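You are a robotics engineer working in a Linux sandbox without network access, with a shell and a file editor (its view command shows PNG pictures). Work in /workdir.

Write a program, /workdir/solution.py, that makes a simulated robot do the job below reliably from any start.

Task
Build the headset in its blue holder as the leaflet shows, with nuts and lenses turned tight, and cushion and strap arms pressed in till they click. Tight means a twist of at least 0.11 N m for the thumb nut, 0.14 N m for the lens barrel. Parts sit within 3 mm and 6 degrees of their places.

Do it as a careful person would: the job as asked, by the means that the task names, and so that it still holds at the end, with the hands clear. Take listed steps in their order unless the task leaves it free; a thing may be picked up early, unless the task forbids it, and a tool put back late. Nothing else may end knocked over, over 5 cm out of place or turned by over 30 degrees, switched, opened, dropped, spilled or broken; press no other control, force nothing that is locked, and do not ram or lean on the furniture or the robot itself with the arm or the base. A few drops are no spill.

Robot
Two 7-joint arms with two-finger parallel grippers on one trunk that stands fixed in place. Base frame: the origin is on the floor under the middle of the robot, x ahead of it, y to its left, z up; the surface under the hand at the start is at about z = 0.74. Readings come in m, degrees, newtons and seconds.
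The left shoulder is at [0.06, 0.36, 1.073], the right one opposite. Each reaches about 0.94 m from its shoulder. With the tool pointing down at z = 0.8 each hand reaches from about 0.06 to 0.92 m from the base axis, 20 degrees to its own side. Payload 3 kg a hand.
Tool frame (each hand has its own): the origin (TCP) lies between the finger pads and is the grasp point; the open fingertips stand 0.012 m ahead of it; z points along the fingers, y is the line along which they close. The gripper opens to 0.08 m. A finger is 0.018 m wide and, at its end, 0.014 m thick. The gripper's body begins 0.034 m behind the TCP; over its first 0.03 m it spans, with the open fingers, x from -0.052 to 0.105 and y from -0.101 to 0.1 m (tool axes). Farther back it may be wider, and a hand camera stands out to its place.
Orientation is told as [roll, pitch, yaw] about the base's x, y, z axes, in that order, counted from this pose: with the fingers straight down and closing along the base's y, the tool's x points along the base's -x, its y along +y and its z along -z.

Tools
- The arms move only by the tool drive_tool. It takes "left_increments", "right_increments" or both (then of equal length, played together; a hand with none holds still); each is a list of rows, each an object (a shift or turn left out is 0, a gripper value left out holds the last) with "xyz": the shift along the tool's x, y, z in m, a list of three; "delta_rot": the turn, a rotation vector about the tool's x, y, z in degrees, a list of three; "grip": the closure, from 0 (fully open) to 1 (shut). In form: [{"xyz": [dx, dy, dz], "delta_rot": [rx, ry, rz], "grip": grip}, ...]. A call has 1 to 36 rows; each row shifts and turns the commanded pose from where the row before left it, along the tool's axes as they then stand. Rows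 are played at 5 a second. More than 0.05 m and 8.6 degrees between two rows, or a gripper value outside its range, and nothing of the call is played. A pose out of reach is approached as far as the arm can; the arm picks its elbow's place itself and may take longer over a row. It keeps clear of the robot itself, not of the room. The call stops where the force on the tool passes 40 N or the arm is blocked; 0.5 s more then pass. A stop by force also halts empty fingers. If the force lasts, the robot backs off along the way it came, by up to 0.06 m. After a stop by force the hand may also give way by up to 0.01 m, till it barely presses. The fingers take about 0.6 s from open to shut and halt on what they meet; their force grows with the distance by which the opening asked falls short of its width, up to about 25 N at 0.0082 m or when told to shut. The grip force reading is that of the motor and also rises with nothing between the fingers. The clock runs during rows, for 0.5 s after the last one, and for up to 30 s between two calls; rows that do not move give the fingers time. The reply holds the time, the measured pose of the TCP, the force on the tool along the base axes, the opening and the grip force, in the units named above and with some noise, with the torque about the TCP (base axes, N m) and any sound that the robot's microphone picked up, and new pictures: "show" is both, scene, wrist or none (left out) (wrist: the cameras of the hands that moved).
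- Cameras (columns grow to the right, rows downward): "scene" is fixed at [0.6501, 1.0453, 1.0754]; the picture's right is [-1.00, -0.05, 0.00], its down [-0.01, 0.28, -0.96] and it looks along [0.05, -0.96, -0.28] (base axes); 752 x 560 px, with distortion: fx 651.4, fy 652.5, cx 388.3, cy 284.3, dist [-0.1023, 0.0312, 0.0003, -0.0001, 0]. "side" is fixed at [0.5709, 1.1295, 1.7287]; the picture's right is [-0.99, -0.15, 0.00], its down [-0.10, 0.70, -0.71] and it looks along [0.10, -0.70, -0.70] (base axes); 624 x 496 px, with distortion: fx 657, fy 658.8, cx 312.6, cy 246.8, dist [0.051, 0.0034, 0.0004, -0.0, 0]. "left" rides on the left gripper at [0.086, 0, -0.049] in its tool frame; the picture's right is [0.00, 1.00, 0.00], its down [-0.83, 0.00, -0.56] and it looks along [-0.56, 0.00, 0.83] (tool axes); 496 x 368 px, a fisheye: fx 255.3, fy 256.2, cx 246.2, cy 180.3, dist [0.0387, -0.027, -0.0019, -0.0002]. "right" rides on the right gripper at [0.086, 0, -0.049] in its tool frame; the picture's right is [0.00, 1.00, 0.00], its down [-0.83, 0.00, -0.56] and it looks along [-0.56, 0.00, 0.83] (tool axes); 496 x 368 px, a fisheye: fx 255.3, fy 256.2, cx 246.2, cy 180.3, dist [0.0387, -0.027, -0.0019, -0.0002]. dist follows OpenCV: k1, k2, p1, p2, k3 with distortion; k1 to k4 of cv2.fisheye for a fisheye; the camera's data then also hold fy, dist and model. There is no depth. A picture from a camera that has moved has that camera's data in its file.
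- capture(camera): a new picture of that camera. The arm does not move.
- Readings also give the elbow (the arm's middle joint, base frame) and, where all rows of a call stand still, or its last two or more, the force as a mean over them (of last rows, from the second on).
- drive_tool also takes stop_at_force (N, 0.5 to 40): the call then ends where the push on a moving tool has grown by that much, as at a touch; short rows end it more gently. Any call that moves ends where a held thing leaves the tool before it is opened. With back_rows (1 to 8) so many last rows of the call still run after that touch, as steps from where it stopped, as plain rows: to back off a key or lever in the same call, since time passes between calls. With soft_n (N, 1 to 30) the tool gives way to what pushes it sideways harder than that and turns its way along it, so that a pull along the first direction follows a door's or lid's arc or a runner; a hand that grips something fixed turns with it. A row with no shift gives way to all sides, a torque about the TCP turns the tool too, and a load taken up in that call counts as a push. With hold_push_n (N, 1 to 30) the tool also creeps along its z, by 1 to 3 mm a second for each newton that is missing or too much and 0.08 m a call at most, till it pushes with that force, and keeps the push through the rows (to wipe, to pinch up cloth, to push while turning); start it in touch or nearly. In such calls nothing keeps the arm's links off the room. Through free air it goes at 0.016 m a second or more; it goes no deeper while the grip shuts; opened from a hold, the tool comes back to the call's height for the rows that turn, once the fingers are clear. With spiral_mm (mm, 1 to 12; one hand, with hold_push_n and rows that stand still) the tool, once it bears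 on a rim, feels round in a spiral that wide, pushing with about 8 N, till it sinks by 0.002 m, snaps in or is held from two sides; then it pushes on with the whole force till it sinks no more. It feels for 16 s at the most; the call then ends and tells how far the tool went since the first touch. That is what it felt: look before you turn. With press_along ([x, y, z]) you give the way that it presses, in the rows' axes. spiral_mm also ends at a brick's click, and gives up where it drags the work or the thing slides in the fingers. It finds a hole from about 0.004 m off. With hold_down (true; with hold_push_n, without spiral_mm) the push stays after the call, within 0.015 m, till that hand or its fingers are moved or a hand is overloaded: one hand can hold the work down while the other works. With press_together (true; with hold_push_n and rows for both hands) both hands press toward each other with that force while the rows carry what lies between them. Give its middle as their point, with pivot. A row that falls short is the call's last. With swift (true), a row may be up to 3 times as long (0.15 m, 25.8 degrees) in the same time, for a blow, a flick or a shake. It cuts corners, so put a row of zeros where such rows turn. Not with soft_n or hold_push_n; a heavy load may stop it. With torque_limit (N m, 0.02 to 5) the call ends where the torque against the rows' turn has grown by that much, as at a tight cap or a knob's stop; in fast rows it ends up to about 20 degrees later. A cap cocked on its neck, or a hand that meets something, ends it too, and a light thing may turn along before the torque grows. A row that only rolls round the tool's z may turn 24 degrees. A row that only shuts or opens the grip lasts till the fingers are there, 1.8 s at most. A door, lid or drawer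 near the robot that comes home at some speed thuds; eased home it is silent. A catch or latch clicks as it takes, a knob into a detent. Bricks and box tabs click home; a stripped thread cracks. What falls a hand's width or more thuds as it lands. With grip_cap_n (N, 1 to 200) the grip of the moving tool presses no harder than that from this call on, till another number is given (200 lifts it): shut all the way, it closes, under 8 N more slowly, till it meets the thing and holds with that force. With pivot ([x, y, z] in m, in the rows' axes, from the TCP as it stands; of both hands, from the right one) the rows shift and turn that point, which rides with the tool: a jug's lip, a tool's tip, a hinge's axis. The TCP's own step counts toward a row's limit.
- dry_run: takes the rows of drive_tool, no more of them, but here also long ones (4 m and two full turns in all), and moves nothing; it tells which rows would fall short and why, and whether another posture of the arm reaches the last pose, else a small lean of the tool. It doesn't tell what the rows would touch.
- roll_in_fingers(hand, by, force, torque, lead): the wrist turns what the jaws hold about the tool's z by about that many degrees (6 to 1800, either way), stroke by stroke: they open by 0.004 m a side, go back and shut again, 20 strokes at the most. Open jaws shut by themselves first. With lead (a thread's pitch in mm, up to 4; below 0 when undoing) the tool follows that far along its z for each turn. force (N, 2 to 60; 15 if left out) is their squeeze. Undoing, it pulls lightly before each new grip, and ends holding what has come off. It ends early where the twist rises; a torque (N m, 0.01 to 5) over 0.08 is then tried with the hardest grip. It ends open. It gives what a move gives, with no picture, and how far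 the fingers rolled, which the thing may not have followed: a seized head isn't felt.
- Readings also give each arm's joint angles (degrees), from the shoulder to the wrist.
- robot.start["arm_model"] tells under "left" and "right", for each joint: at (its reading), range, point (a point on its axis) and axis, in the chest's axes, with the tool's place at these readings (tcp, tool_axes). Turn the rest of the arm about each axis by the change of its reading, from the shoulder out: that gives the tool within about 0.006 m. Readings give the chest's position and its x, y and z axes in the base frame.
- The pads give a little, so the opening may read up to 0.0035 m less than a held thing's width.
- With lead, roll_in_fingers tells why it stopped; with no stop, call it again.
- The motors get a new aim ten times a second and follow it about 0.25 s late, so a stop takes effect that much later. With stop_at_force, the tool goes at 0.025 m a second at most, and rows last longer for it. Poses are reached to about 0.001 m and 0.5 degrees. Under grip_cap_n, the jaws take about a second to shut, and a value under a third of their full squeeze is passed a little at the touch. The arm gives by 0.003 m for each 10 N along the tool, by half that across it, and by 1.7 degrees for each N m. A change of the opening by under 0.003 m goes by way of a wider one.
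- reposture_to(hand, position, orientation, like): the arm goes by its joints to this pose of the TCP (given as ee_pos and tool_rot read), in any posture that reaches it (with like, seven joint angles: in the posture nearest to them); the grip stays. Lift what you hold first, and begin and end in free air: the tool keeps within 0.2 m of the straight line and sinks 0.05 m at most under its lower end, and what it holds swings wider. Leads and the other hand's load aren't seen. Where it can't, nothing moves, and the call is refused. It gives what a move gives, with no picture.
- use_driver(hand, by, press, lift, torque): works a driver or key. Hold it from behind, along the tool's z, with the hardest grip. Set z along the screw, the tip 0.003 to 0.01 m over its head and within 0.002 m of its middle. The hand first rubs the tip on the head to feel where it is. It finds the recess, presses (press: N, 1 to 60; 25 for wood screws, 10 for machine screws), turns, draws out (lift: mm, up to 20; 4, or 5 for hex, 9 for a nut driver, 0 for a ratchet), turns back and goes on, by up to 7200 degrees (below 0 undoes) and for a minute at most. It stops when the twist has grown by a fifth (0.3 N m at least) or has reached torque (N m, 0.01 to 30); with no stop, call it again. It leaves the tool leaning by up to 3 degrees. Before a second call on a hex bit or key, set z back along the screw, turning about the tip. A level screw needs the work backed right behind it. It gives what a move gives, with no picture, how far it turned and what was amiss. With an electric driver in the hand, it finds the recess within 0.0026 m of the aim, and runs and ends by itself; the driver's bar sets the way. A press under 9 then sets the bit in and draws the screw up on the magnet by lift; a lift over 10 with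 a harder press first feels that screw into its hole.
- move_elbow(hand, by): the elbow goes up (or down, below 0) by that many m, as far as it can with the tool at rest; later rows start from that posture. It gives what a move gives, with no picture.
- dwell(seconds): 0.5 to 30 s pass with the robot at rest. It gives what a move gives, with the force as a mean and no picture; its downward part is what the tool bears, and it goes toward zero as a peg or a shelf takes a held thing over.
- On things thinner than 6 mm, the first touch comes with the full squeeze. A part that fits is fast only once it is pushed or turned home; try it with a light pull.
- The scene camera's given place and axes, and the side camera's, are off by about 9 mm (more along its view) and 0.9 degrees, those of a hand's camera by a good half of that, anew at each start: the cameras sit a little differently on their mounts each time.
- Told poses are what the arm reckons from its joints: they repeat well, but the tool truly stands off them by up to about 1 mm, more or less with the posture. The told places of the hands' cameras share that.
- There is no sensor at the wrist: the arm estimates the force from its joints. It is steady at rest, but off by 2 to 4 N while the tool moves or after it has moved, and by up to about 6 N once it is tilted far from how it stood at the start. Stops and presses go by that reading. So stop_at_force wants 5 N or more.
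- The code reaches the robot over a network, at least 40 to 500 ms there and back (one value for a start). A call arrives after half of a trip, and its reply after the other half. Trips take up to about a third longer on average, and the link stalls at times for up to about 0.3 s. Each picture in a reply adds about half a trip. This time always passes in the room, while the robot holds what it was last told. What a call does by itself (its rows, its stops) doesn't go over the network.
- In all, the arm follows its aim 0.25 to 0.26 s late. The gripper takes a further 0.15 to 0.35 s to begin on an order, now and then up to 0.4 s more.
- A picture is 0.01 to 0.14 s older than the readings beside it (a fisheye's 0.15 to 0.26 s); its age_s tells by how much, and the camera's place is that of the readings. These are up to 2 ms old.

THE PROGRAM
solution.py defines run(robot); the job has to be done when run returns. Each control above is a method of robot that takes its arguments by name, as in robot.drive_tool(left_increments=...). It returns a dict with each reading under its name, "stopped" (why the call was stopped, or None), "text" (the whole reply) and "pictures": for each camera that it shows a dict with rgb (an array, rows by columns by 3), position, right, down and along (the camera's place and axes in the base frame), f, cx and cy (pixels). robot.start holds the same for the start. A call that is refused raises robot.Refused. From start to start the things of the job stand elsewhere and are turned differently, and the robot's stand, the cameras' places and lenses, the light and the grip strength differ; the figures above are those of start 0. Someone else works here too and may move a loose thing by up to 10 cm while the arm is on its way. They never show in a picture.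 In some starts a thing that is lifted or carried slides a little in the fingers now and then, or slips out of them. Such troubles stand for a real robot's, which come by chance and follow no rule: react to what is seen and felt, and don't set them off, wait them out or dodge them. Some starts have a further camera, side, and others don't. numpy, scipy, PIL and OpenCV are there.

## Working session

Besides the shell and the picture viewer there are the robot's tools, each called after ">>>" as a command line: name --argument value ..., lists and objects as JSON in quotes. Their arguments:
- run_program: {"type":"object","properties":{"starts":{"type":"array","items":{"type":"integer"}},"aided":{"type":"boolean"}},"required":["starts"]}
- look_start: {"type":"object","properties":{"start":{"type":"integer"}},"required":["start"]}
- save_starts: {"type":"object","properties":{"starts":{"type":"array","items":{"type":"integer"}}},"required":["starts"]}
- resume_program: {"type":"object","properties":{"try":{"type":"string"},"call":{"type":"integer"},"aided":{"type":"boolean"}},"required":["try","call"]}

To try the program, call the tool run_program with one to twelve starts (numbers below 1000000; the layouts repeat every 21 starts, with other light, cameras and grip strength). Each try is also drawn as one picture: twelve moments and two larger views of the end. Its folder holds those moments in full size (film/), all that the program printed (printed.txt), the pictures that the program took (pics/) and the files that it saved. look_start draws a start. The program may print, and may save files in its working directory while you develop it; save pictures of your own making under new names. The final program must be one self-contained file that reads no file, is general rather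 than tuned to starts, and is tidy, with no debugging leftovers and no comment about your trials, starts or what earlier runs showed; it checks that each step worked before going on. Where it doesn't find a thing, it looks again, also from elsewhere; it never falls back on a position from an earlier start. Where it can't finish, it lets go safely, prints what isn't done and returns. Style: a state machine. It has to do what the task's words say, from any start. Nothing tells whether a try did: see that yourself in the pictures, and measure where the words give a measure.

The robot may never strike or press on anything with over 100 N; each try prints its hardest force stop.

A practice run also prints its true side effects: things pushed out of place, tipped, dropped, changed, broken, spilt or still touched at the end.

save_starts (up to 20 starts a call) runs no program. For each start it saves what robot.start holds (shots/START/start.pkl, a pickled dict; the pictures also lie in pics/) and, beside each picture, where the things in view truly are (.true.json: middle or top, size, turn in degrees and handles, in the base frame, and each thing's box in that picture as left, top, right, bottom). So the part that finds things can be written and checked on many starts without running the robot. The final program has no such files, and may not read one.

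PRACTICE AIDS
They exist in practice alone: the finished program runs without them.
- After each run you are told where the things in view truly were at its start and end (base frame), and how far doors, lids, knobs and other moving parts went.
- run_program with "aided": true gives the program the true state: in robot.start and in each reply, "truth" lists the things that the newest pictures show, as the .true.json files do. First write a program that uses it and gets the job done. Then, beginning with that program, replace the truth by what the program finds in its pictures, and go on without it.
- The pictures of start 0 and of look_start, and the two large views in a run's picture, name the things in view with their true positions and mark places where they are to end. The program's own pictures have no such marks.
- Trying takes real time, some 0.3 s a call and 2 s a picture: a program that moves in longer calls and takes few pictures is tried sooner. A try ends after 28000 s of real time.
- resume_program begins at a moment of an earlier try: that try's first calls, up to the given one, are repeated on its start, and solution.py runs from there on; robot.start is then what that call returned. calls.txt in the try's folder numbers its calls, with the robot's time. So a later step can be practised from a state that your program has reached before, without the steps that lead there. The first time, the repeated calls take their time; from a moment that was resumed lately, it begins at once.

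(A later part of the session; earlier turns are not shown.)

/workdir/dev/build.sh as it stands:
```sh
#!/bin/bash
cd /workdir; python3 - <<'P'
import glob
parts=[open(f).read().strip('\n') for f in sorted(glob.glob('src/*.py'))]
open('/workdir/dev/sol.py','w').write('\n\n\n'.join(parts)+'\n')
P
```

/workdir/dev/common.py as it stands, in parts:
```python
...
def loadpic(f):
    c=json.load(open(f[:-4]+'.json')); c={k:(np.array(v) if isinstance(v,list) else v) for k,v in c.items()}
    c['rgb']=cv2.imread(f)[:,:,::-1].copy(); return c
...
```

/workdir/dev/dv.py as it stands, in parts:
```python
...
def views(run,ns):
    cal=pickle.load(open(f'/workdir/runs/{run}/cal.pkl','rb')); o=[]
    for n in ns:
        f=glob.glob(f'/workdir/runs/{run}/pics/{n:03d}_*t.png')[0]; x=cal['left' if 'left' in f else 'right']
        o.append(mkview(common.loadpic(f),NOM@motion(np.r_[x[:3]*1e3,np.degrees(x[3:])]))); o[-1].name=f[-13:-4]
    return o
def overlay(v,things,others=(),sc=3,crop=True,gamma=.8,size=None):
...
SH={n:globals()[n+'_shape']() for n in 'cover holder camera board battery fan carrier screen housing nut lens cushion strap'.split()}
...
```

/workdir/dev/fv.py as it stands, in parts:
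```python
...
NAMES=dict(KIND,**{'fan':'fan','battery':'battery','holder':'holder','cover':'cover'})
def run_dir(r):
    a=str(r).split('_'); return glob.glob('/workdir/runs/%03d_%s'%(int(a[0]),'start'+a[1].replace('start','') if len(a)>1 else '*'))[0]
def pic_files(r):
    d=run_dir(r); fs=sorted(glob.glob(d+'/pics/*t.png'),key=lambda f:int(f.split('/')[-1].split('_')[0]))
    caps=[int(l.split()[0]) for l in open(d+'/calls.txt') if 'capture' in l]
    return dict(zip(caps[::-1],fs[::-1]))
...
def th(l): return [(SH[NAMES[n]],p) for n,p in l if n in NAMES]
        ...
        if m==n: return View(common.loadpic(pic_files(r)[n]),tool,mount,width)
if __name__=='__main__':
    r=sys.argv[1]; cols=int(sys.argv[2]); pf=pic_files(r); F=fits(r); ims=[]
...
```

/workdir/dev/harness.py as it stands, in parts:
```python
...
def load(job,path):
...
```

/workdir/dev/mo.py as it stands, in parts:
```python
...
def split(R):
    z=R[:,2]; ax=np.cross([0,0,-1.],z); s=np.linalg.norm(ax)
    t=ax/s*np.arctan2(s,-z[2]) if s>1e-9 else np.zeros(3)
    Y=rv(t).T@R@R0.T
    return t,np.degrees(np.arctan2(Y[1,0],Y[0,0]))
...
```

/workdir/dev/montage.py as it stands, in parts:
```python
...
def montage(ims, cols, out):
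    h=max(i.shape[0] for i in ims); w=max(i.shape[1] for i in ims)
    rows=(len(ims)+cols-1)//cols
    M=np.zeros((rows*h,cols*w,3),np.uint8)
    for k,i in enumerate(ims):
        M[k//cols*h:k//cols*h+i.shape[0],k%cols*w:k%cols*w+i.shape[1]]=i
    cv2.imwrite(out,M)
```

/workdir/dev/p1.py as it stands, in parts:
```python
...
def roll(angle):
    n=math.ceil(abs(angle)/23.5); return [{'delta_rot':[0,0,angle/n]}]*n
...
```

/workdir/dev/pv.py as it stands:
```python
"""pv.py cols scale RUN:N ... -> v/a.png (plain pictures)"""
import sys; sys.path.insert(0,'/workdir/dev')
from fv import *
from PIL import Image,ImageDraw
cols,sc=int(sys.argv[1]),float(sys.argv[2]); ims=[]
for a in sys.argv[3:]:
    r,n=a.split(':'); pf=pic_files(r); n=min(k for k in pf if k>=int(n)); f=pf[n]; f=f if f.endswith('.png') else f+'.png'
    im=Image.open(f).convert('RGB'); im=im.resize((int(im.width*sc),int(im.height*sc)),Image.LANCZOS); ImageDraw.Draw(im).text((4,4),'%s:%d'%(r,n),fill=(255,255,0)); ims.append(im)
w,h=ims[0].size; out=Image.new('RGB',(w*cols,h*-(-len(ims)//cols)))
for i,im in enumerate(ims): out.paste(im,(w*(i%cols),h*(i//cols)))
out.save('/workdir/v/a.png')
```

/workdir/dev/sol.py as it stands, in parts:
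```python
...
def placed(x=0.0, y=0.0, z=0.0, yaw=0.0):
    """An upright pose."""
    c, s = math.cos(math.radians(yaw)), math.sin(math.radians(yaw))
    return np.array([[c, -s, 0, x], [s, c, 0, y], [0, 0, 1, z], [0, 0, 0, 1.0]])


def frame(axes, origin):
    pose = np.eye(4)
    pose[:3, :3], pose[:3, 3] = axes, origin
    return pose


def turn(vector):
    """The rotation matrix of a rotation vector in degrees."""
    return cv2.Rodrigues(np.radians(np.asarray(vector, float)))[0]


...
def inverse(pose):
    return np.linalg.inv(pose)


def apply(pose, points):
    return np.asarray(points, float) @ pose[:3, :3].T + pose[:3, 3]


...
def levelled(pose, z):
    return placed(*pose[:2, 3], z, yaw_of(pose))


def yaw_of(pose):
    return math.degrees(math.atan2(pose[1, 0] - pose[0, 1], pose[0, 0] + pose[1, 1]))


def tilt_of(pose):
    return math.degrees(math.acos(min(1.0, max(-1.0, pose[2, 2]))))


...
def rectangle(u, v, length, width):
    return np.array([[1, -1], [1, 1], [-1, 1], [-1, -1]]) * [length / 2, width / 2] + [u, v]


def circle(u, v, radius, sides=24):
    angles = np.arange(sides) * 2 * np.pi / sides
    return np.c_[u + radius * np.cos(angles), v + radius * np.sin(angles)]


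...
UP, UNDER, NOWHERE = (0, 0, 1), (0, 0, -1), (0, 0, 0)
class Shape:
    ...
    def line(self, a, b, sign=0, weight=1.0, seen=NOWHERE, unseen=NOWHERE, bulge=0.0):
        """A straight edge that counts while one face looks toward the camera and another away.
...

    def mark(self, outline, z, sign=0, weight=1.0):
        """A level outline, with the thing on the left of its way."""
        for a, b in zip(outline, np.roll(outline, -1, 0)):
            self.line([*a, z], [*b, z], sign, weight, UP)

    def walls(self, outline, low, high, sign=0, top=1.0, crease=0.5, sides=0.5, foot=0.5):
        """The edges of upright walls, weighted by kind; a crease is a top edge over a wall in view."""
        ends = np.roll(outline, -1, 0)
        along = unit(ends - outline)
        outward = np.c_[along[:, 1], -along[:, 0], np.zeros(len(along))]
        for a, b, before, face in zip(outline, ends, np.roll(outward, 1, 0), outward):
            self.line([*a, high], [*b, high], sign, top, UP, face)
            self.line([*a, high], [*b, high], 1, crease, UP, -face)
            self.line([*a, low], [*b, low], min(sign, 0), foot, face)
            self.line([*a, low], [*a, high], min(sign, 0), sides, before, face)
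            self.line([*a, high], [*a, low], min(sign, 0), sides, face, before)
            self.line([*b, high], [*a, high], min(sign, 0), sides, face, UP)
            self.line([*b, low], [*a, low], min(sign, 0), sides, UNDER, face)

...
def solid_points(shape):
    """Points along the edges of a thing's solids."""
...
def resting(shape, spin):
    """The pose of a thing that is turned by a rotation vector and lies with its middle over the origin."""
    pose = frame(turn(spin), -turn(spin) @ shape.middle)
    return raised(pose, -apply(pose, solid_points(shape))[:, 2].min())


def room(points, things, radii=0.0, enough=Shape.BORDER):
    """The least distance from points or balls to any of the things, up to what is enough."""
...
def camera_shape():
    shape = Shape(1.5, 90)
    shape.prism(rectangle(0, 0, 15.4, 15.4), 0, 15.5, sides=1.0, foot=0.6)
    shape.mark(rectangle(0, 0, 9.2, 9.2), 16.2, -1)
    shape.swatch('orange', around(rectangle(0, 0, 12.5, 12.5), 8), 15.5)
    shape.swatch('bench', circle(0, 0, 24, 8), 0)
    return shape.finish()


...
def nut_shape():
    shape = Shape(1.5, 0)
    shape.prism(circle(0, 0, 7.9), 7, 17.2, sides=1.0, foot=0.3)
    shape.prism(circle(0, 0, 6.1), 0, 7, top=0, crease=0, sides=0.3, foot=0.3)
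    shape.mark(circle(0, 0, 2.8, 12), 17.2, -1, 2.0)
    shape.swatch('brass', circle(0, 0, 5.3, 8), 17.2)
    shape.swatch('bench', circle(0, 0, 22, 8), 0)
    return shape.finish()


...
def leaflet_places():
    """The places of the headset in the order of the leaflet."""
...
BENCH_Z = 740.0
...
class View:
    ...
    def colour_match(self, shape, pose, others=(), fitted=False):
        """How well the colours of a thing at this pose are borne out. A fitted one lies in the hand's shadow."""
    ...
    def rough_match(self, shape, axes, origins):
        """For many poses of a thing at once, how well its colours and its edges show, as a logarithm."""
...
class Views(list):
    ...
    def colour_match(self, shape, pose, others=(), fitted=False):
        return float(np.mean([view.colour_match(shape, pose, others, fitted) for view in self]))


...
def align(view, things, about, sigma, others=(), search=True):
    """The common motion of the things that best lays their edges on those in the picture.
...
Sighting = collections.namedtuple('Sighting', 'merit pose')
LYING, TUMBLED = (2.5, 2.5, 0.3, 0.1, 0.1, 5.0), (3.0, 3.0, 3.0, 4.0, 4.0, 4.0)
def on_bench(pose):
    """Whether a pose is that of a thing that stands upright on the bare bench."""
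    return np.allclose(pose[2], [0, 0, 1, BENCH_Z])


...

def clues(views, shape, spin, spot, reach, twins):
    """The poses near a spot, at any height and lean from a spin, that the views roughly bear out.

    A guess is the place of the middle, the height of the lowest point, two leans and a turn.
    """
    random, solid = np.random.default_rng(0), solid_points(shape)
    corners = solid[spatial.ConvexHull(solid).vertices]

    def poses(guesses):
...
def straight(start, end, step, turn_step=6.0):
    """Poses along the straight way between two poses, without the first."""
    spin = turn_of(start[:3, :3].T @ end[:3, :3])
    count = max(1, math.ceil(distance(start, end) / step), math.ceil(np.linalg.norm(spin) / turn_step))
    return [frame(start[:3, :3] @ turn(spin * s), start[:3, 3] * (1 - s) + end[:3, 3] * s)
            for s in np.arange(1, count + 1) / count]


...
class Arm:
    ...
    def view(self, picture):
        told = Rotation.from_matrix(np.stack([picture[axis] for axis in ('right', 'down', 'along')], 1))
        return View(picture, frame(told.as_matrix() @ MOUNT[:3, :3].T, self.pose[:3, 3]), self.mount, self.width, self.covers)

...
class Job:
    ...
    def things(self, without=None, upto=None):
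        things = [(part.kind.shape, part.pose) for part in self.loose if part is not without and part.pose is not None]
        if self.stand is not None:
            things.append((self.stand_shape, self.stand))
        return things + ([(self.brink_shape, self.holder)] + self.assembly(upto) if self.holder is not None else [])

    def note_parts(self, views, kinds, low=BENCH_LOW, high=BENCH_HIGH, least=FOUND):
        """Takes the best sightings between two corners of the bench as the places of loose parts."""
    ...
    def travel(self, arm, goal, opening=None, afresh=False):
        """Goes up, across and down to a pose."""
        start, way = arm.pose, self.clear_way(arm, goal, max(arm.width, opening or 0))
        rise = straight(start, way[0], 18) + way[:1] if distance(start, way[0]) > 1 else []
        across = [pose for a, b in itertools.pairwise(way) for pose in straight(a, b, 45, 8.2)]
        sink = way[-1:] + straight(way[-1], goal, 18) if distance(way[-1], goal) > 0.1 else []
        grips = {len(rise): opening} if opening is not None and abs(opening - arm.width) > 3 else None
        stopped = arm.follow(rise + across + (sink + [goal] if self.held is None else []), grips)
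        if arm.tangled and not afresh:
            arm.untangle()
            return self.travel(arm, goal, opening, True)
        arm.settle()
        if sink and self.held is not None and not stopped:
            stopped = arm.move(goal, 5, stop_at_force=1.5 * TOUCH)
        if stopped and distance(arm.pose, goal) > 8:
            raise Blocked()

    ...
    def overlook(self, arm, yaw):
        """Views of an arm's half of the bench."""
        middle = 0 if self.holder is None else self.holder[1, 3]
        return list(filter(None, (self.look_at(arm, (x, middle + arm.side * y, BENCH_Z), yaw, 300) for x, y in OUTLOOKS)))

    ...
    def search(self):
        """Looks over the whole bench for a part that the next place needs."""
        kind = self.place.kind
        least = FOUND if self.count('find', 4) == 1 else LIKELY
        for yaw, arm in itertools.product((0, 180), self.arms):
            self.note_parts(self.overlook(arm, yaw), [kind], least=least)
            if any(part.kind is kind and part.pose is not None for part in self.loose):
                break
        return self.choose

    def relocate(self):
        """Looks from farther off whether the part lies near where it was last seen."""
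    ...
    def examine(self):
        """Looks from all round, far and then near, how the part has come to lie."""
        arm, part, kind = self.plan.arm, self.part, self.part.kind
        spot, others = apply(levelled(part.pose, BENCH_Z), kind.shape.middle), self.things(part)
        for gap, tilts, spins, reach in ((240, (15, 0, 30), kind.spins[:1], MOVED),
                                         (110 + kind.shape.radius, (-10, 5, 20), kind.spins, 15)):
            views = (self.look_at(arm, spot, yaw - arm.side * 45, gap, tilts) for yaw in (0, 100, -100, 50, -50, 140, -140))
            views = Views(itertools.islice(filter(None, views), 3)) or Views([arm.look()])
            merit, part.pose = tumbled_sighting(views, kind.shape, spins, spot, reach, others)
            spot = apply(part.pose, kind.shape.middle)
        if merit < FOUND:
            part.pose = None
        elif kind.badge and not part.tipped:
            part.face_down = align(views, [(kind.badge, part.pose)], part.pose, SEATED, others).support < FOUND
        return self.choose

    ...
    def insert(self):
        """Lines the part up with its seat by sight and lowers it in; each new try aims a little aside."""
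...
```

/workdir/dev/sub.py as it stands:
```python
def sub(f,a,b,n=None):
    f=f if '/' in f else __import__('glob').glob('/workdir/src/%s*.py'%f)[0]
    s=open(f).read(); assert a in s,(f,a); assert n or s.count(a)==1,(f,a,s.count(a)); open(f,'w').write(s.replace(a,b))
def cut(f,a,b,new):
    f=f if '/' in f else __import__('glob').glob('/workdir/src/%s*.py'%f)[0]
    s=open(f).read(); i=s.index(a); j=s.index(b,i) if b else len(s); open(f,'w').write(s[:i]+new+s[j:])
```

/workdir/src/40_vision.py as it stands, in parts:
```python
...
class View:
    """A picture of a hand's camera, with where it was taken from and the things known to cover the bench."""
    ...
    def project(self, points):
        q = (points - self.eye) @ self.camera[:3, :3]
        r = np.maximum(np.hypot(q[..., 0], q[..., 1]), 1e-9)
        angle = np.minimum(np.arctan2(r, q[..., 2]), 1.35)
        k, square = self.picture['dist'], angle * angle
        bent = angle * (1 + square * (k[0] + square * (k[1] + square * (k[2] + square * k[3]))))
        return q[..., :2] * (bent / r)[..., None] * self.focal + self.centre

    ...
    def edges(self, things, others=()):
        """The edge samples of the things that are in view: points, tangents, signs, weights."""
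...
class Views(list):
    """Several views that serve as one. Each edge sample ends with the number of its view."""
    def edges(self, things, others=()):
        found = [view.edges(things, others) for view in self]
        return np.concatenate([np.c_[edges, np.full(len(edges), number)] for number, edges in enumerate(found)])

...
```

```bash
cd /workdir; for f in $(grep -l "^RECOVER" runs/*/log.txt | grep -v "035_\|036_"); do echo -n "$f: "; awk '/^APPROACH/{a=$0} /^RECOVER/{print a " || " $0}' $f | cut -c1-130; done; ls runs | wc -l; for f in runs/0[0-3]*/log.txt; do echo $(echo $f | cut -d/ -f2) $(grep -c "^PICK" $f); done | awk '$2>0{printf "%s:%s ",$1,$2}' | sed 's/_start/_/g'; python3 dev/pv.py 6 0.5 36_44:66 36_44:68 36_44:70 36_44:173 36_44:175 36_44:177 >/dev/null; cat > dev/tv.py <<'E'
"""tv.py RUN:index ... overlays of the tumbled sightings"""
import sys; sys.path.insert(0,'/workdir/dev')
from fv import *
def tumbled(r): return pickle.load(open(run_dir(r)+'/tumbled.pkl','rb'))
def load_t(r,i):
    vs,name,spins,spot,reach,others,merit,pose=tumbled(r)[i]; pf=pic_files(r)
    others=th(others); V=Views(View(common.loadpic(pf[n]),t,m,w,[o for o in others if o[0] is SH['holder']]) for n,t,m,w in vs)
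    return V,SH[NAMES[name]],spins,spot,reach,others,merit,pose
def crop(v,sh,pose,size):
    c=v.project(apply(pose,sh.middle)); r=max(12,(sh.radius+8)*255/np.linalg.norm(v.eye-pose[:3,3])); k=size/2/r
    M=np.array([[k,0,size/2-k*c[0]],[0,k,size/2-k*c[1]]]); return cv2.warpAffine((255*(v.rgb[:,:,::-1]/255.)**.8).astype(np.uint8),M,(size,size),flags=cv2.INTER_CUBIC),M
if __name__=='__main__':
    ims=[]; size=int(sys.argv[1])
    for a in sys.argv[2:]:
        r,i=a.split(':'); V,sh,spins,spot,reach,others,merit,pose=load_t(r,int(i.rstrip('r')))
        for v in V:
            im,M=crop(v,sh,pose,size)
            if not i.endswith('r'):
                for p in v.project(v.edges([(sh,pose)],others)[:,:3]): cv2.circle(im,tuple(np.round(M@[*p,1]).astype(int).tolist()),1,(0,255,0),-1)
            cv2.putText(im,a,(2,11),0,.4,(0,255,255),1); ims.append(im)
    montage(ims,1500//size,'/workdir/v/a.png')
E
grep -h "TUMBLED\|TRUE" runs/036_start44/log.txt | uniq | cut -c1-120 | head -24; python3 dev/tv.py 166 36_44:1r 36_44:3r 36_44:5r 36_44:7r 36_44:9r 36_57:1r 36_57:3r 36_59:1r 36_59:3r
```

```text
runs/028_start21/log.txt: APPROACH @111 battery <- battery left tilt 0 final cost 1.7 open 50 [631.5 205.9 148.3] || RECOVER @118
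APPROACH @337 left strap arm <- strap arm left tilt 45 final cost 1.9 open 38.5 [567.8 92.6 93.2] || RECOVER @344
APPROACH @361 right strap arm <- strap arm right tilt 45 final cost 0.6 open 38.5 [649.8 -349.9 -89.8] || RECOVER @369
runs/031_start51/log.txt: APPROACH @368 right strap arm <- strap arm right tilt 45 final cost 0.6 open 38.5 [770.0 -349.7 -90.0] || RECOVER @376
54
007_16:3 008_16:2 009_16:6 010_5:9 012_5:5 021_5:3 023_5:2 025_5:1 026_1:5 026_16:12 026_7:32 027_1:20 027_16:19 028_21:25 028_25:22 028_28:14 028_32:23 028_33:9 028_35:21 030_28:4 031_45:21 031_48:19 031_50:21 031_51:19 031_52:22 031_55:20 032_52:1 035_44:17 035_57:23 035_59:8 035_60:17 035_61:5 035_62:4 036_44:18 036_57:11 036_59:4       TRUE strap arm [0.66, 0.104, 0.745] yaw -93.0 tilt 90 [0.74, 0.751]
      TRUE strap arm [0.66, 0.104, 0.746] yaw -79.0 tilt 90 [0.74, 0.751]
      TRUE camera module [0.574, 0.237, 0.748] yaw 151.0 tilt 0 [0.74, 0.756]
      TRUE camera module [0.662, 0.1, 0.748] yaw 154.0 tilt 180 [0.74, 0.756]
     TUMBLED [60, 62, 64] camera module merit 0.60 [662.3 100.1 747.8] yaw 153 tilt 0 flat
      TRUE camera module [0.662, 0.1, 0.748] yaw 154.0 tilt 180 [0.74, 0.756]
     TUMBLED [66, 68, 70] camera module merit 0.32 [662.4 99.9 747.8] yaw 0 tilt 180
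      TRUE camera module [0.662, 0.1, 0.748] yaw 154.0 tilt 180 [0.74, 0.756]
      TRUE camera module [0.621, 0.157, 0.748] yaw 147.0 tilt 90 [0.74, 0.756]
     TUMBLED [85, 87, 89] camera module merit 0.37 [620.5 156.8 747.0] yaw -122 tilt 90
      TRUE camera module [0.621, 0.157, 0.748] yaw 147.0 tilt 90 [0.74, 0.756]
     TUMBLED [91, 93, 95] camera module merit 0.32 [620.6 156.7 747.7] yaw 148 tilt 90
      TRUE camera module [0.621, 0.157, 0.748] yaw 147.0 tilt 90 [0.74, 0.756]
      TRUE camera module [0.621, 0.157, 0.748] yaw -92.0 tilt 90 [0.74, 0.756]
      TRUE camera module [0.629, 0.191, 0.748] yaw -61.0 tilt 180 [0.74, 0.756]
     TUMBLED [109, 111, 113] camera module merit 0.56 [629.2 190.6 747.8] yaw -60 tilt 0 flat
      TRUE camera module [0.629, 0.191, 0.748] yaw -61.0 tilt 180 [0.74, 0.756]
     TUMBLED [115, 117, 119] camera module merit 0.32 [629.3 190.7 747.7] yaw -150 tilt 90
      TRUE camera module [0.629, 0.191, 0.748] yaw -61.0 tilt 180 [0.74, 0.756]
     TUMBLED [125, 127, 129] camera module merit 0.57 [629.0 190.8 747.8] yaw 31 tilt 0 flat
      TRUE camera module [0.629, 0.191, 0.748] yaw -61.0 tilt 180 [0.74, 0.756]
     TUMBLED [131, 133, 135] camera module merit 0.29 [629.4 190.5 747.7] yaw -60 tilt 90
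      TRUE camera module [0.615, 0.243, 0.748] yaw 157.0 tilt 0 [0.74, 0.756]
      TRUE camera module [0.725, 0.097, 0.781] yaw 1.0 tilt 0 [0.773, 0.789]
```

View /workdir/v/a.png

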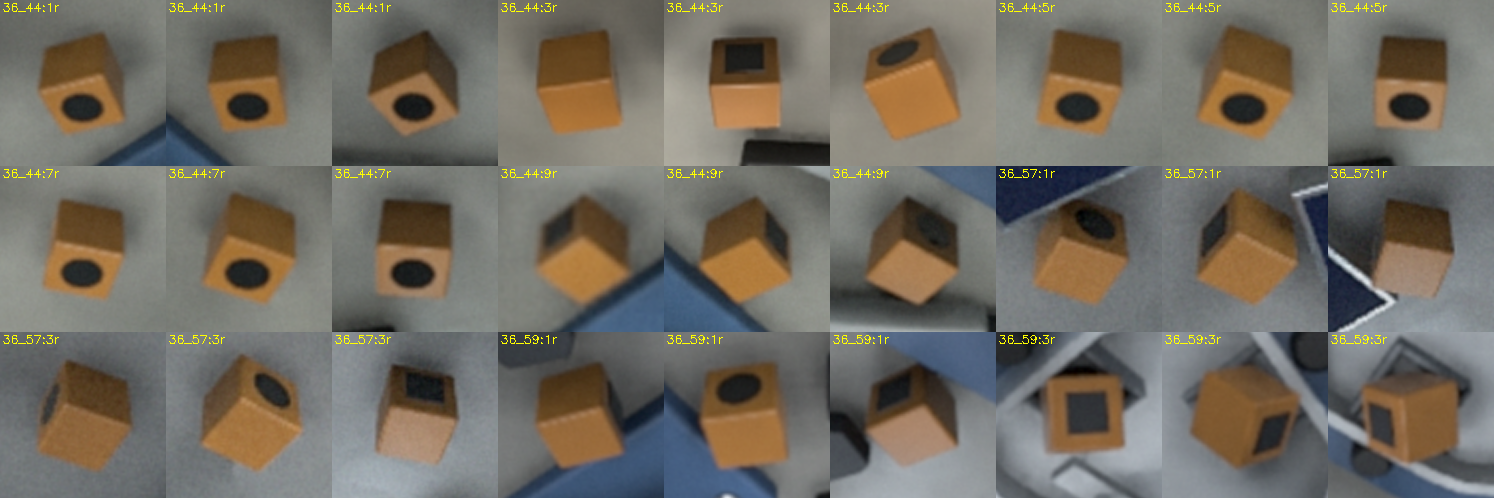

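```bash
cd /workdir; grep "TUMBLED\|TRUE\|^APPROACH\|^SET" runs/036_start57/log.txt | uniq | awk '/TUMBLED/{k++; if(k%2)next}1' | cut -c1-130 | sed -n 12,40p; python3 dev/tv.py 250 36_44:19r 36_44:21r 36_44:15 36_44:13 | head -3; grep TUMBLED runs/036_start44/log.txt | cat -n | sed -n '10,30p' | cut -c1-100
```

```text
      TRUE camera module [0.726, 0.097, 0.782] yaw -179.0 tilt 0 [0.774, 0.79]
      TRUE camera module [0.726, 0.097, 0.76] yaw -180.0 tilt 0 [0.752, 0.768]
      TRUE camera module [0.639, 0.145, 0.748] yaw 21.0 tilt 90 [0.74, 0.756]
APPROACH @90 right camera module <- camera module left tilt 20 final cost 1.2 open 30 [639.0 144.5 740.0 115.5 0.0] 
      TRUE camera module [0.639, 0.145, 0.748] yaw 21.0 tilt 90 [0.74, 0.756]
      TRUE camera module [0.644, 0.075, 0.748] yaw -160.0 tilt 90 [0.74, 0.756]
      TRUE camera module [0.644, 0.075, 0.748] yaw -160.0 tilt 90 [0.74, 0.756]
     TUMBLED [107, 109, 111] camera module merit 0.39 [644.5 75.1 747.7] yaw -160 tilt 90
APPROACH @111 right camera module <- camera module left tilt 65 stage cost 1.9 open 30 [651.7 77.8 747.7 -159.9 90.0] 
      TRUE camera module [0.644, 0.075, 0.748] yaw -160.0 tilt 90 [0.74, 0.756]
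      TRUE camera module [0.644, 0.075, 0.748] yaw -157.0 tilt 90 [0.74, 0.756]
SET_DOWN @117
      TRUE camera module [0.57, 0.092, 0.748] yaw -180.0 tilt 180 [0.74, 0.756]
      TRUE camera module [0.57, 0.092, 0.748] yaw -180.0 tilt 180 [0.74, 0.756]
     TUMBLED [131, 133, 135] camera module merit 0.30 [570.1 91.1 747.7] yaw -179 tilt 90
APPROACH @135 right camera module <- camera module left tilt 45 stage cost 1.9 open 30 [577.8 91.2 747.7 -179.4 90.0] 
      TRUE camera module [0.57, 0.092, 0.748] yaw -180.0 tilt 180 [0.74, 0.756]
      TRUE camera module [0.57, 0.091, 0.748] yaw -180.0 tilt 180 [0.74, 0.756]
SET_DOWN @141
      TRUE camera module [0.565, 0.094, 0.748] yaw 179.0 tilt 90 [0.74, 0.756]
      TRUE camera module [0.565, 0.094, 0.748] yaw 179.0 tilt 90 [0.74, 0.756]
     TUMBLED [154, 156, 158] camera module merit 0.39 [564.6 93.5 747.7] yaw 179 tilt 90
APPROACH @158 right camera module <- camera module left tilt 45 stage cost 1.9 open 30 [572.4 93.3 747.7 178.7 90.0] 
      TRUE camera module [0.565, 0.094, 0.748] yaw 179.0 tilt 90 [0.74, 0.756]
      TRUE camera module [0.565, 0.095, 0.748] yaw 10.0 tilt 90 [0.74, 0.756]
SET_DOWN @164
      TRUE camera module [0.563, 0.093, 0.748] yaw -180.0 tilt 180 [0.74, 0.756]
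      TRUE camera module [0.563, 0.093, 0.748] yaw -180.0 tilt 180 [0.74, 0.756]
     TUMBLED [177, 179, 181] camera module merit 0.33 [563.1 91.7 747.7] yaw -178 tilt 90
    10	     TUMBLED [173, 175, 177] camera module merit 0.22 [672.2 54.7 747.8] yaw 0 tilt 180
    11	     TUMBLED [189, 191, 193] camera module merit 0.34 [672.3 55.2 747.8] yaw 173 tilt 0 flat
    12	     TUMBLED [195, 197, 199] camera module merit 0.26 [672.4 55.0 747.8] yaw 0 tilt 180
    13	     TUMBLED [235, 237, 239] main board merit 0.42 [657.8 50.3 754.1] yaw -91 tilt 6
    14	     TUMBLED [241, 243, 245] main board merit 0.39 [658.1 50.3 754.1] yaw -91 tilt 7
    15	     TUMBLED [287, 289, 291] fan merit 0.71 [597.2 152.9 744.5] yaw -59 tilt 0 flat
    16	     TUMBLED [293, 295, 297] fan merit 0.69 [597.2 152.8 744.5] yaw 121 tilt 0 flat
    17	     TUMBLED [324, 326, 328] battery merit 0.45 [652.0 407.9 744.7] yaw 120 tilt 0 flat
    18	     TUMBLED [330, 332, 334] battery merit 0.50 [652.3 408.9 744.7] yaw 119 tilt 0 flat
    19	     TUMBLED [373, 375, 377] screen carrier merit 0.24 [741.1 207.7 748.8] yaw 171 tilt 0 fla
    20	     TUMBLED [379, 381, 383] screen carrier merit 0.16 [738.9 209.8 748.8] yaw 170 tilt 0 fla
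    21	     TUMBLED [423, 425, 427] screen carrier merit 0.29 [741.0 207.3 753.5] yaw 171 tilt 2
    22	     TUMBLED [429, 431, 433] screen carrier merit 0.17 [741.2 209.0 748.8] yaw 170 tilt 0 fla
    23	     TUMBLED [457, 459, 461] screen carrier merit 0.27 [658.9 232.4 751.1] yaw 29 tilt 7
    24	     TUMBLED [463, 465, 467] screen carrier merit 0.17 [661.5 233.1 748.8] yaw -151 tilt 0 fl
    25	     TUMBLED [484, 486, 488] screen carrier merit 0.27 [654.7 243.6 751.5] yaw 30 tilt 3
    26	     TUMBLED [490, 492, 494] screen carrier merit 0.17 [654.8 243.6 753.3] yaw 30 tilt 11
```

View /workdir/v/a.png

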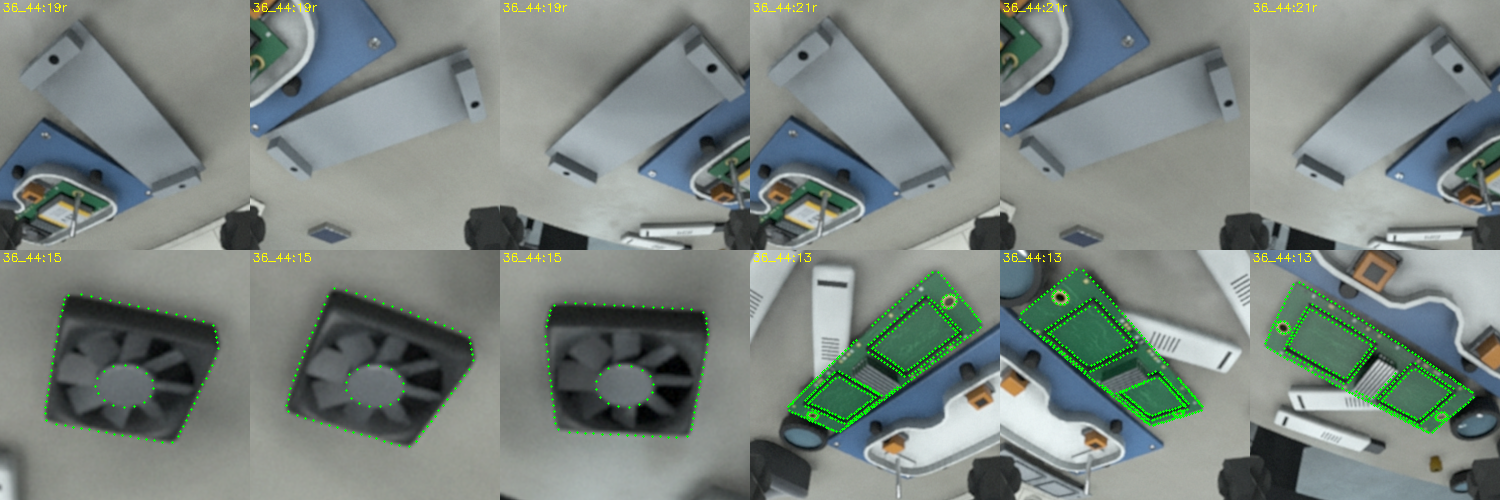

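```bash
cd /workdir; cat > /tmp/e8.py <<'E'
import sys; sys.path.insert(0,'/workdir/dev')
from sub import *
cut('20',"    def mark(","    def walls(",'''    def mark(self, outline, z, sign=0, weight=1.0, face=UP):
        """A level outline, with the thing on the left of its way."""
        for a, b in zip(outline, np.roll(outline, -1, 0)):
            self.line([*a, z], [*b, z], sign, weight, face)

''')
sub('20',"min(sign, 0), sides, face, UP)","min(sign, 0), foot, face, UP)")
sub('20',"min(sign, 0), sides, UNDER, face)","min(sign, 0), foot, UNDER, face)")
sub('30',"""    shape.mark(rectangle(0, 0, 9.2, 9.2), 16.2, -1)
""","""    shape.mark(rectangle(0, 0, 9.2, 9.2), 16.2, -1)
    shape.mark(circle(0, 0, 4.3, 18)[::-1], 0, -1, 1.3, UNDER)
""")
sub('30',"""    shape.mark(circle(0, 0, 2.8, 12), 17.2, -1, 2.0)
""","""    shape.mark(circle(0, 0, 2.8, 12), 17.2, -1, 2.0)
    shape.mark(circle(0, 0, 2.8, 12)[::-1], 0, -1, 2.0, UNDER)
""")
cut('40',"def clues(",None,'''def clues(views, shape, spin, spot, reach, twins, loose):
    """The poses near a spot that the views roughly bear out: turned by a spin, and if loose at any height and lean.

    A guess is the place of the middle, the height of the lowest point, two leans and a turn.
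    """
    random, solid = np.random.default_rng(0), solid_points(shape)
    corners, freedom = solid[spatial.ConvexHull(solid).vertices], np.array([1, 1, loose, loose, loose, 1])

    def poses(guesses):
        lean, yaw = (Rotation.from_rotvec(guesses[:, 3:] * axes, degrees=True) for axes in ((1, 1, 0), UP))
        axes = (lean * yaw).as_matrix() @ turn(spin)
        return axes, np.c_[guesses[:, :2] - axes[:, :2] @ shape.middle,
                           BENCH_Z + np.abs(guesses[:, 2]) - (axes[:, 2] @ corners.T).min(1)]

    def merits(guesses):
        taken = sum(np.linalg.norm(guesses[:, :2] - twin[:2], axis=1) < 15 for twin in twins)
        match = np.mean([view.rough_match(shape, *poses(guesses)) for view in views], 0)
        return match - taken - 0.001 * (np.abs(guesses[:, 2]) + np.hypot(guesses[:, 3], guesses[:, 4]))

    count = round((2000 + 100 * reach) * (1 if loose else 0.3))
    guesses = random.uniform(-1, 1, (count, 6)) * [reach, reach, 1, 60, 60, 180] * freedom + [*spot[:2], 0, 0, 0, 0]
    guesses[:, 2] = 90 * guesses[:, 2] ** 3
    guesses[:, 3:5] *= random.random((count, 1))
    guesses = guesses[np.argsort(-merits(guesses))]
    for scale in 1, 0.8, 0.6, 0.4, 0.25, 0.12:
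        kept = round(scale * count / 30) + 10
        steps = scale * random.normal(size=(kept, 20, 6)) * np.repeat([6, min(20, 500 / shape.radius)], 3) * freedom
        steps[:, 0] = 0
        tries = guesses[:kept, None] + steps
        found = merits(tries.reshape(-1, 6)).reshape(kept, -1)
        guesses = tries[np.arange(kept), found.argmax(1)][np.argsort(-found.max(1))]
    distinct = []
    for pose in map(frame, *poses(guesses)):
        if all(np.linalg.norm(apply(pose, corners) - apply(other, corners), axis=1).mean() > 8 for other in distinct):
            distinct.append(pose)
    return distinct[:6]


def tumbled_sighting(views, shape, spins, spot, reach, others):
    """How a thing lies near a spot, by several views: turned by one of the spins, and maybe leaning on other things."""
    twins, seen = [apply(pose, shape.middle) for other, pose in others if other is shape], []
    for spin, loose in itertools.product(spins, (False, True)):
        for guess in clues(views, shape, spin, spot, reach, twins, loose):
            about = frame(np.eye(3), apply(guess, shape.middle))
            fit = align(views, [(shape, guess)], about, TUMBLED if loose else LYING, others)
            pose = (fit.change @ about if loose else levelled(fit.change @ about, about[2, 3])) @ inverse(about) @ guess
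            points = apply(pose, solid_points(shape))
            free, over = room(np.maximum(points, [-np.inf, -np.inf, BENCH_Z + 3]), others), points[:, 2].min() - BENCH_Z
            odd = max(-free / 3.5, -over / 6, min(free, over) / 10, 0.33 * loose)
            seen.append(Sighting(fit.support * views.colour_match(shape, pose, others, True) ** 0.35 / (1 + odd ** 2), pose))
    return max(seen, key=lambda sight: sight.merit)
''')
sub('70',"""        for yaw, arm in itertools.product((0, 180), self.arms):
            self.note_parts(self.overlook(arm, yaw), [kind], least=least)
            if any(part.kind is kind and part.pose is not None for part in self.loose):
                break
        return self.choose
""","""        for yaw, arm in itertools.product((0, 180), self.arms):
            self.note_parts(self.overlook(arm, yaw), [kind], least=least)
            for self.part in self.loose:
                if self.part.kind is kind and self.part.pose is not None:
                    return self.examine if self.part.fallen else self.choose
        return self.choose
""")
sub('70',"""            for self.part in self.loose:
                if self.part.kind is kind and self.part.pose is not None:
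                    return self.examine if self.part.fallen else self.choose
""","""            for part in self.loose:
                if part.kind is kind and part.pose is not None:
                    self.part = part
                    return self.examine
""")
sub('70',"""        arm, part, kind = self.plan.arm, self.part, self.part.kind
        spot, others = apply(levelled(part.pose, BENCH_Z), kind.shape.middle), self.things(part)
""","""        part, kind, others = self.part, self.part.kind, self.things(self.part)
        spot = apply(levelled(part.pose, BENCH_Z), kind.shape.middle)
        arm = min(self.arms, key=lambda arm: math.dist(arm.shoulder, spot))
""")
E
python3 /tmp/e8.py; dev/build.sh; cat > dev/tt.py <<'E'
"""tt.py RUN[:i,j] ... : re-runs the tumbled sightings against the truth"""
import sys,time; sys.path.insert(0,'/workdir/dev')
from tv import *
import sol
from multiprocessing import Pool
def truths(r):
    out=[]; t=''
    for l in open(run_dir(r)+'/log.txt'):
        if 'TRUE' in l: t=l.split('TRUE ')[1].strip()
        if 'TUMBLED' in l: out.append(t)
    return out
KINDS={p.kind.name:p.kind for p in leaflet_places()}
def one(a):
    r,i=a; V,sh,spins,spot,reach,others,merit,pose=load_t(r,i); t0=time.time(); name=tumbled(r)[i][1]
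    if reach<50: spins=KINDS[name].spins
    m,p=tumbled_sighting(V,sh,spins,spot,reach,others); t=truths(r)[i]; c=np.array(eval(t[t.index('['):t.index(']')+1]))*1e3; T=t.split()
    tilt=float(T[T.index('tilt')+1]); yaw=float(T[T.index('yaw')+1]); d=apply(p,sh.middle)-c
    return '%s:%d %-8s r%-3d m %.2f d %s tilt %.0f/%.0f yaw %.0f/%.0f %s %.0fs'%(r,i,name.split()[-1],reach,m,d.round(),tilt_of(p),tilt,yaw_of(p),yaw,'flat'*on_bench(p),time.time()-t0)
if __name__=='__main__':
    jobs=[]
    for a in sys.argv[1:]:
        r,_,i=a.partition(':'); jobs+=[(r,k) for k in (map(int,i.split(',')) if i else range(1,len(tumbled(r)),2))]
    cv2.setNumThreads(1)
    with Pool(2) as P:
        for l in P.imap(one,jobs): print(l,flush=True)
E
export OMP_NUM_THREADS=1 OPENBLAS_NUM_THREADS=1; python3 dev/tt.py 36_44:0,1,3,5,7,8,9,12,13,15,17,19 36_57:1,3,5,7 36_59:1,2,3
```

```text
36_44:0 module   r130 m 0.62 d [ 0.  0. -0.] tilt 0/180 yaw -27/154 flat 8s
36_44:1 module   r15  m 0.42 d [ 0. -0. -0.] tilt 180/180 yaw 0/154  8s
36_44:3 module   r15  m 0.41 d [-0. -0. -0.] tilt 90/90 yaw 147/147  7s
36_44:5 module   r15  m 0.45 d [ 0. -0. -0.] tilt 0/180 yaw 119/-61 flat 7s
36_44:7 module   r15  m 0.41 d [ 0. -0. -0.] tilt 0/180 yaw 119/-61 flat 7s
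36_44:8 module   r130 m 0.42 d [1. 1. 0.] tilt 89/90 yaw -85/-93  8s
36_44:9 module   r15  m 0.34 d [ 0. -0. -0.] tilt 90/90 yaw 177/-93  7s
36_44:12 board    r130 m 0.49 d [ 0.  0. -0.] tilt 6/7 yaw -91/-90  8s
36_44:13 board    r15  m 0.45 d [ 0.  0. -1.] tilt 7/7 yaw -91/-90  2s
36_44:15 fan      r15  m 0.68 d [ 0. -0. -0.] tilt 0/0 yaw -149/121 flat 2s
36_44:17 battery  r15  m 0.51 d [ 0. -0. -0.] tilt 0/0 yaw 119/-61 flat 2s
36_44:19 carrier  r15  m 0.18 d [ 0.  2. -2.] tilt 0/178 yaw 169/-9 flat 3s
36_57:1 module   r15  m 0.36 d [ 1. -1. -0.] tilt 90/90 yaw -68/21  7s
36_57:3 module   r15  m 0.47 d [ 0.  0. -0.] tilt 90/90 yaw -160/-160  7s
36_57:5 module   r15  m 0.44 d [ 0. -1. -0.] tilt 0/180 yaw 91/-180 flat 7s
36_57:7 module   r15  m 0.46 d [-0. -0. -0.] tilt 90/90 yaw 179/179  7s
36_59:1 module   r15  m 0.36 d [ 0. -0. -0.] tilt 90/90 yaw -115/-5  7s
36_59:2 module   r130 m 0.44 d [ 1.  0. -1.] tilt 51/51 yaw -135/-39  8s
36_59:3 module   r15  m 0.36 d [ 0.  1. -1.] tilt 48/51 yaw 45/-39  7s
```

```bash
cd /workdir; cat > /tmp/t.py <<'E'
import sys; sys.path.insert(0,'/workdir/dev')
from tv import *
ims=[]
for r,i,spin,yaw in (('36_44',5,ON_BACK,-61),('36_44',9,ON_SIDE,-93),('36_44',9,ON_SIDE,87),('36_57',5,ON_BACK,0)):
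    V,sh,spins,spot,reach,others,merit,pose=load_t(r,i); g=placed(*apply(pose,sh.middle)[:2],740,yaw)@resting(sh,spin)
    fit=align(V,[(sh,g)],frame(np.eye(3),apply(g,sh.middle)),LYING,others); p=fit.change@g; print(fit.support,V.colour_match(sh,p,others,True))
    ims+=[overlay(v,[(sh,p)],others,sc=6,size=(250,250)) for v in V]
montage(ims,6,'/workdir/v/a.png')
E
python3 /tmp/t.py
```

```text
0.5548194749276906 0.3468397259712219
0.45574552220829734 0.2947450478871663
0.4566819890567214 0.35736045241355896
0.5388707529715153 0.38457756241162616
```

View /workdir/v/a.png

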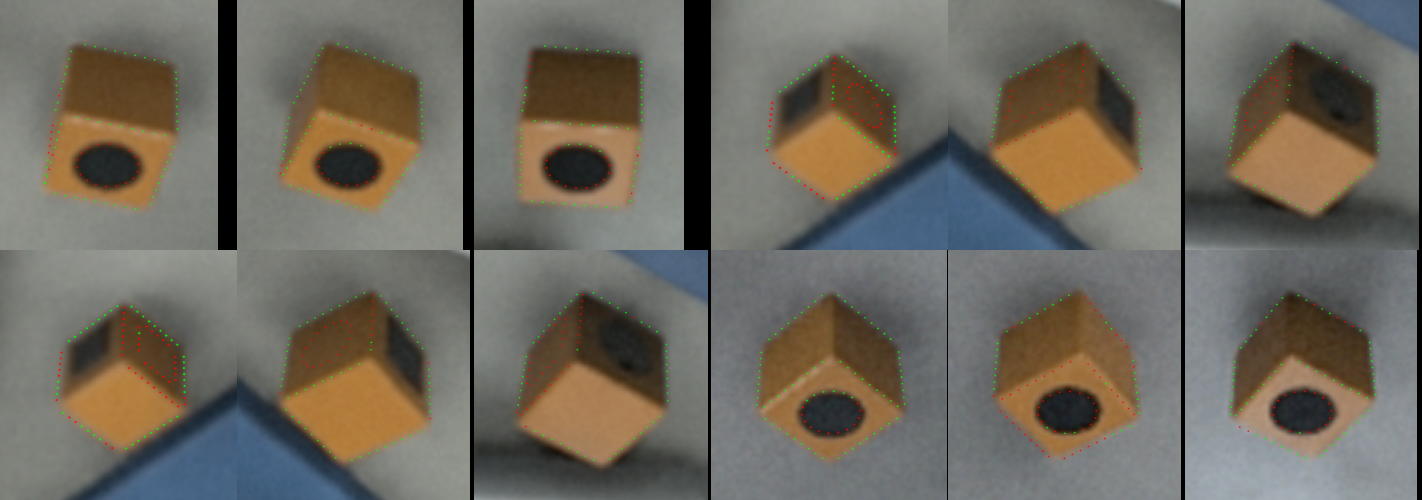

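```bash
cd /workdir; cat > /tmp/e9.py <<'E'
import sys; sys.path.insert(0,'/workdir/dev')
from sub import *
sub('30',"circle(0, 0, 4.3, 18)[::-1], 0, -1, 1.3, UNDER","circle(0, 0, 4.9, 18)[::-1], -0.1, -1, 1.3, UNDER")
sub('40',"""            seen.append(Sighting(fit.support * views.colour_match(shape, pose, others, True) ** 0.35 / (1 + odd ** 2), pose))
""","""            colours = views.colour_match(shape, pose, others, True) ** 0.5 if len(spins) == 1 else 0.85
            seen.append(Sighting(fit.support * colours / (1 + odd ** 2), pose))
""")
sub('40','''and maybe leaning on other things."""''','''and maybe leaning on other things.

    Colours are known only for its top, so they don't help to choose among spins.
    """''')
# loads travel at a gentler pace
sub('70',"""        across = [pose for a, b in itertools.pairwise(way) for pose in straight(a, b, 45, 8.2)]
""","""        across = [pose for a, b in itertools.pairwise(way) for pose in straight(a, b, 45 if self.held is None else 25, 8.2)]
""")
E
python3 /tmp/e9.py; dev/build.sh; export OMP_NUM_THREADS=1 OPENBLAS_NUM_THREADS=1; python3 dev/tt.py 36_44:1,3,5,7,9 36_57:1,3,5,7 36_59:1,3; grep "^CARRY\|^APPROACH" runs/031_start45/log.txt | cut -c1-70 | grep -A1 APPROACH | grep -v "^--" | tr '\n' ' ' | sed 's/APPROACH/\n/g' | awk '{print $1,$2,$3,$4,$NF}' | tr '\n' ';'
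```

```text
36_44:1 module   r15  m 0.62 d [ 0. -0. -0.] tilt 180/180 yaw 0/154  7s
36_44:3 module   r15  m 0.45 d [-0. -0. -0.] tilt 90/90 yaw 148/147  7s
36_44:5 module   r15  m 0.60 d [ 0. -0. -0.] tilt 180/180 yaw 0/-61  8s
36_44:7 module   r15  m 0.56 d [ 0. -0. -0.] tilt 180/180 yaw -63/-61  8s
36_44:9 module   r15  m 0.43 d [ 0. -0. -0.] tilt 90/90 yaw 177/-93  8s
36_57:1 module   r15  m 0.46 d [ 1. -1. -0.] tilt 90/90 yaw -69/21  8s
36_57:3 module   r15  m 0.47 d [ 0.  0. -0.] tilt 90/90 yaw -160/-160  8s
36_57:5 module   r15  m 0.58 d [-0. -1. -0.] tilt 180/180 yaw 90/-180  8s
36_57:7 module   r15  m 0.50 d [-1. -1. -1.] tilt 90/90 yaw -1/179  8s
36_59:1 module   r15  m 0.50 d [ 0. -0. -0.] tilt 90/90 yaw 66/-5  8s
36_59:3 module   r15  m 0.45 d [ 0.  1. -0.] tilt 47/51 yaw 134/-39  8s
    ;@36 left camera module 0;@49 left camera module @56;@66 right camera module @72;@82 main board <- @88;@99 fan <- fan @106;@116 battery <- battery @122;@132 screen carrier <- cost;@145 screen carrier <- @152;@165 left eye screen @172;@179 left eye screen cost;@184 left eye screen @190;@200 right eye screen 4;@213 right eye screen @220;@230 visor housing <- @236;@251 left thumb nut 0.4;@263 left thumb nut @270;@291 right thumb nut @298;@319 left lens barrel @325;@336 right lens barrel @342;@354 face cushion <- @360;@377 left strap arm @384;@396 right strap arm @403;
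```

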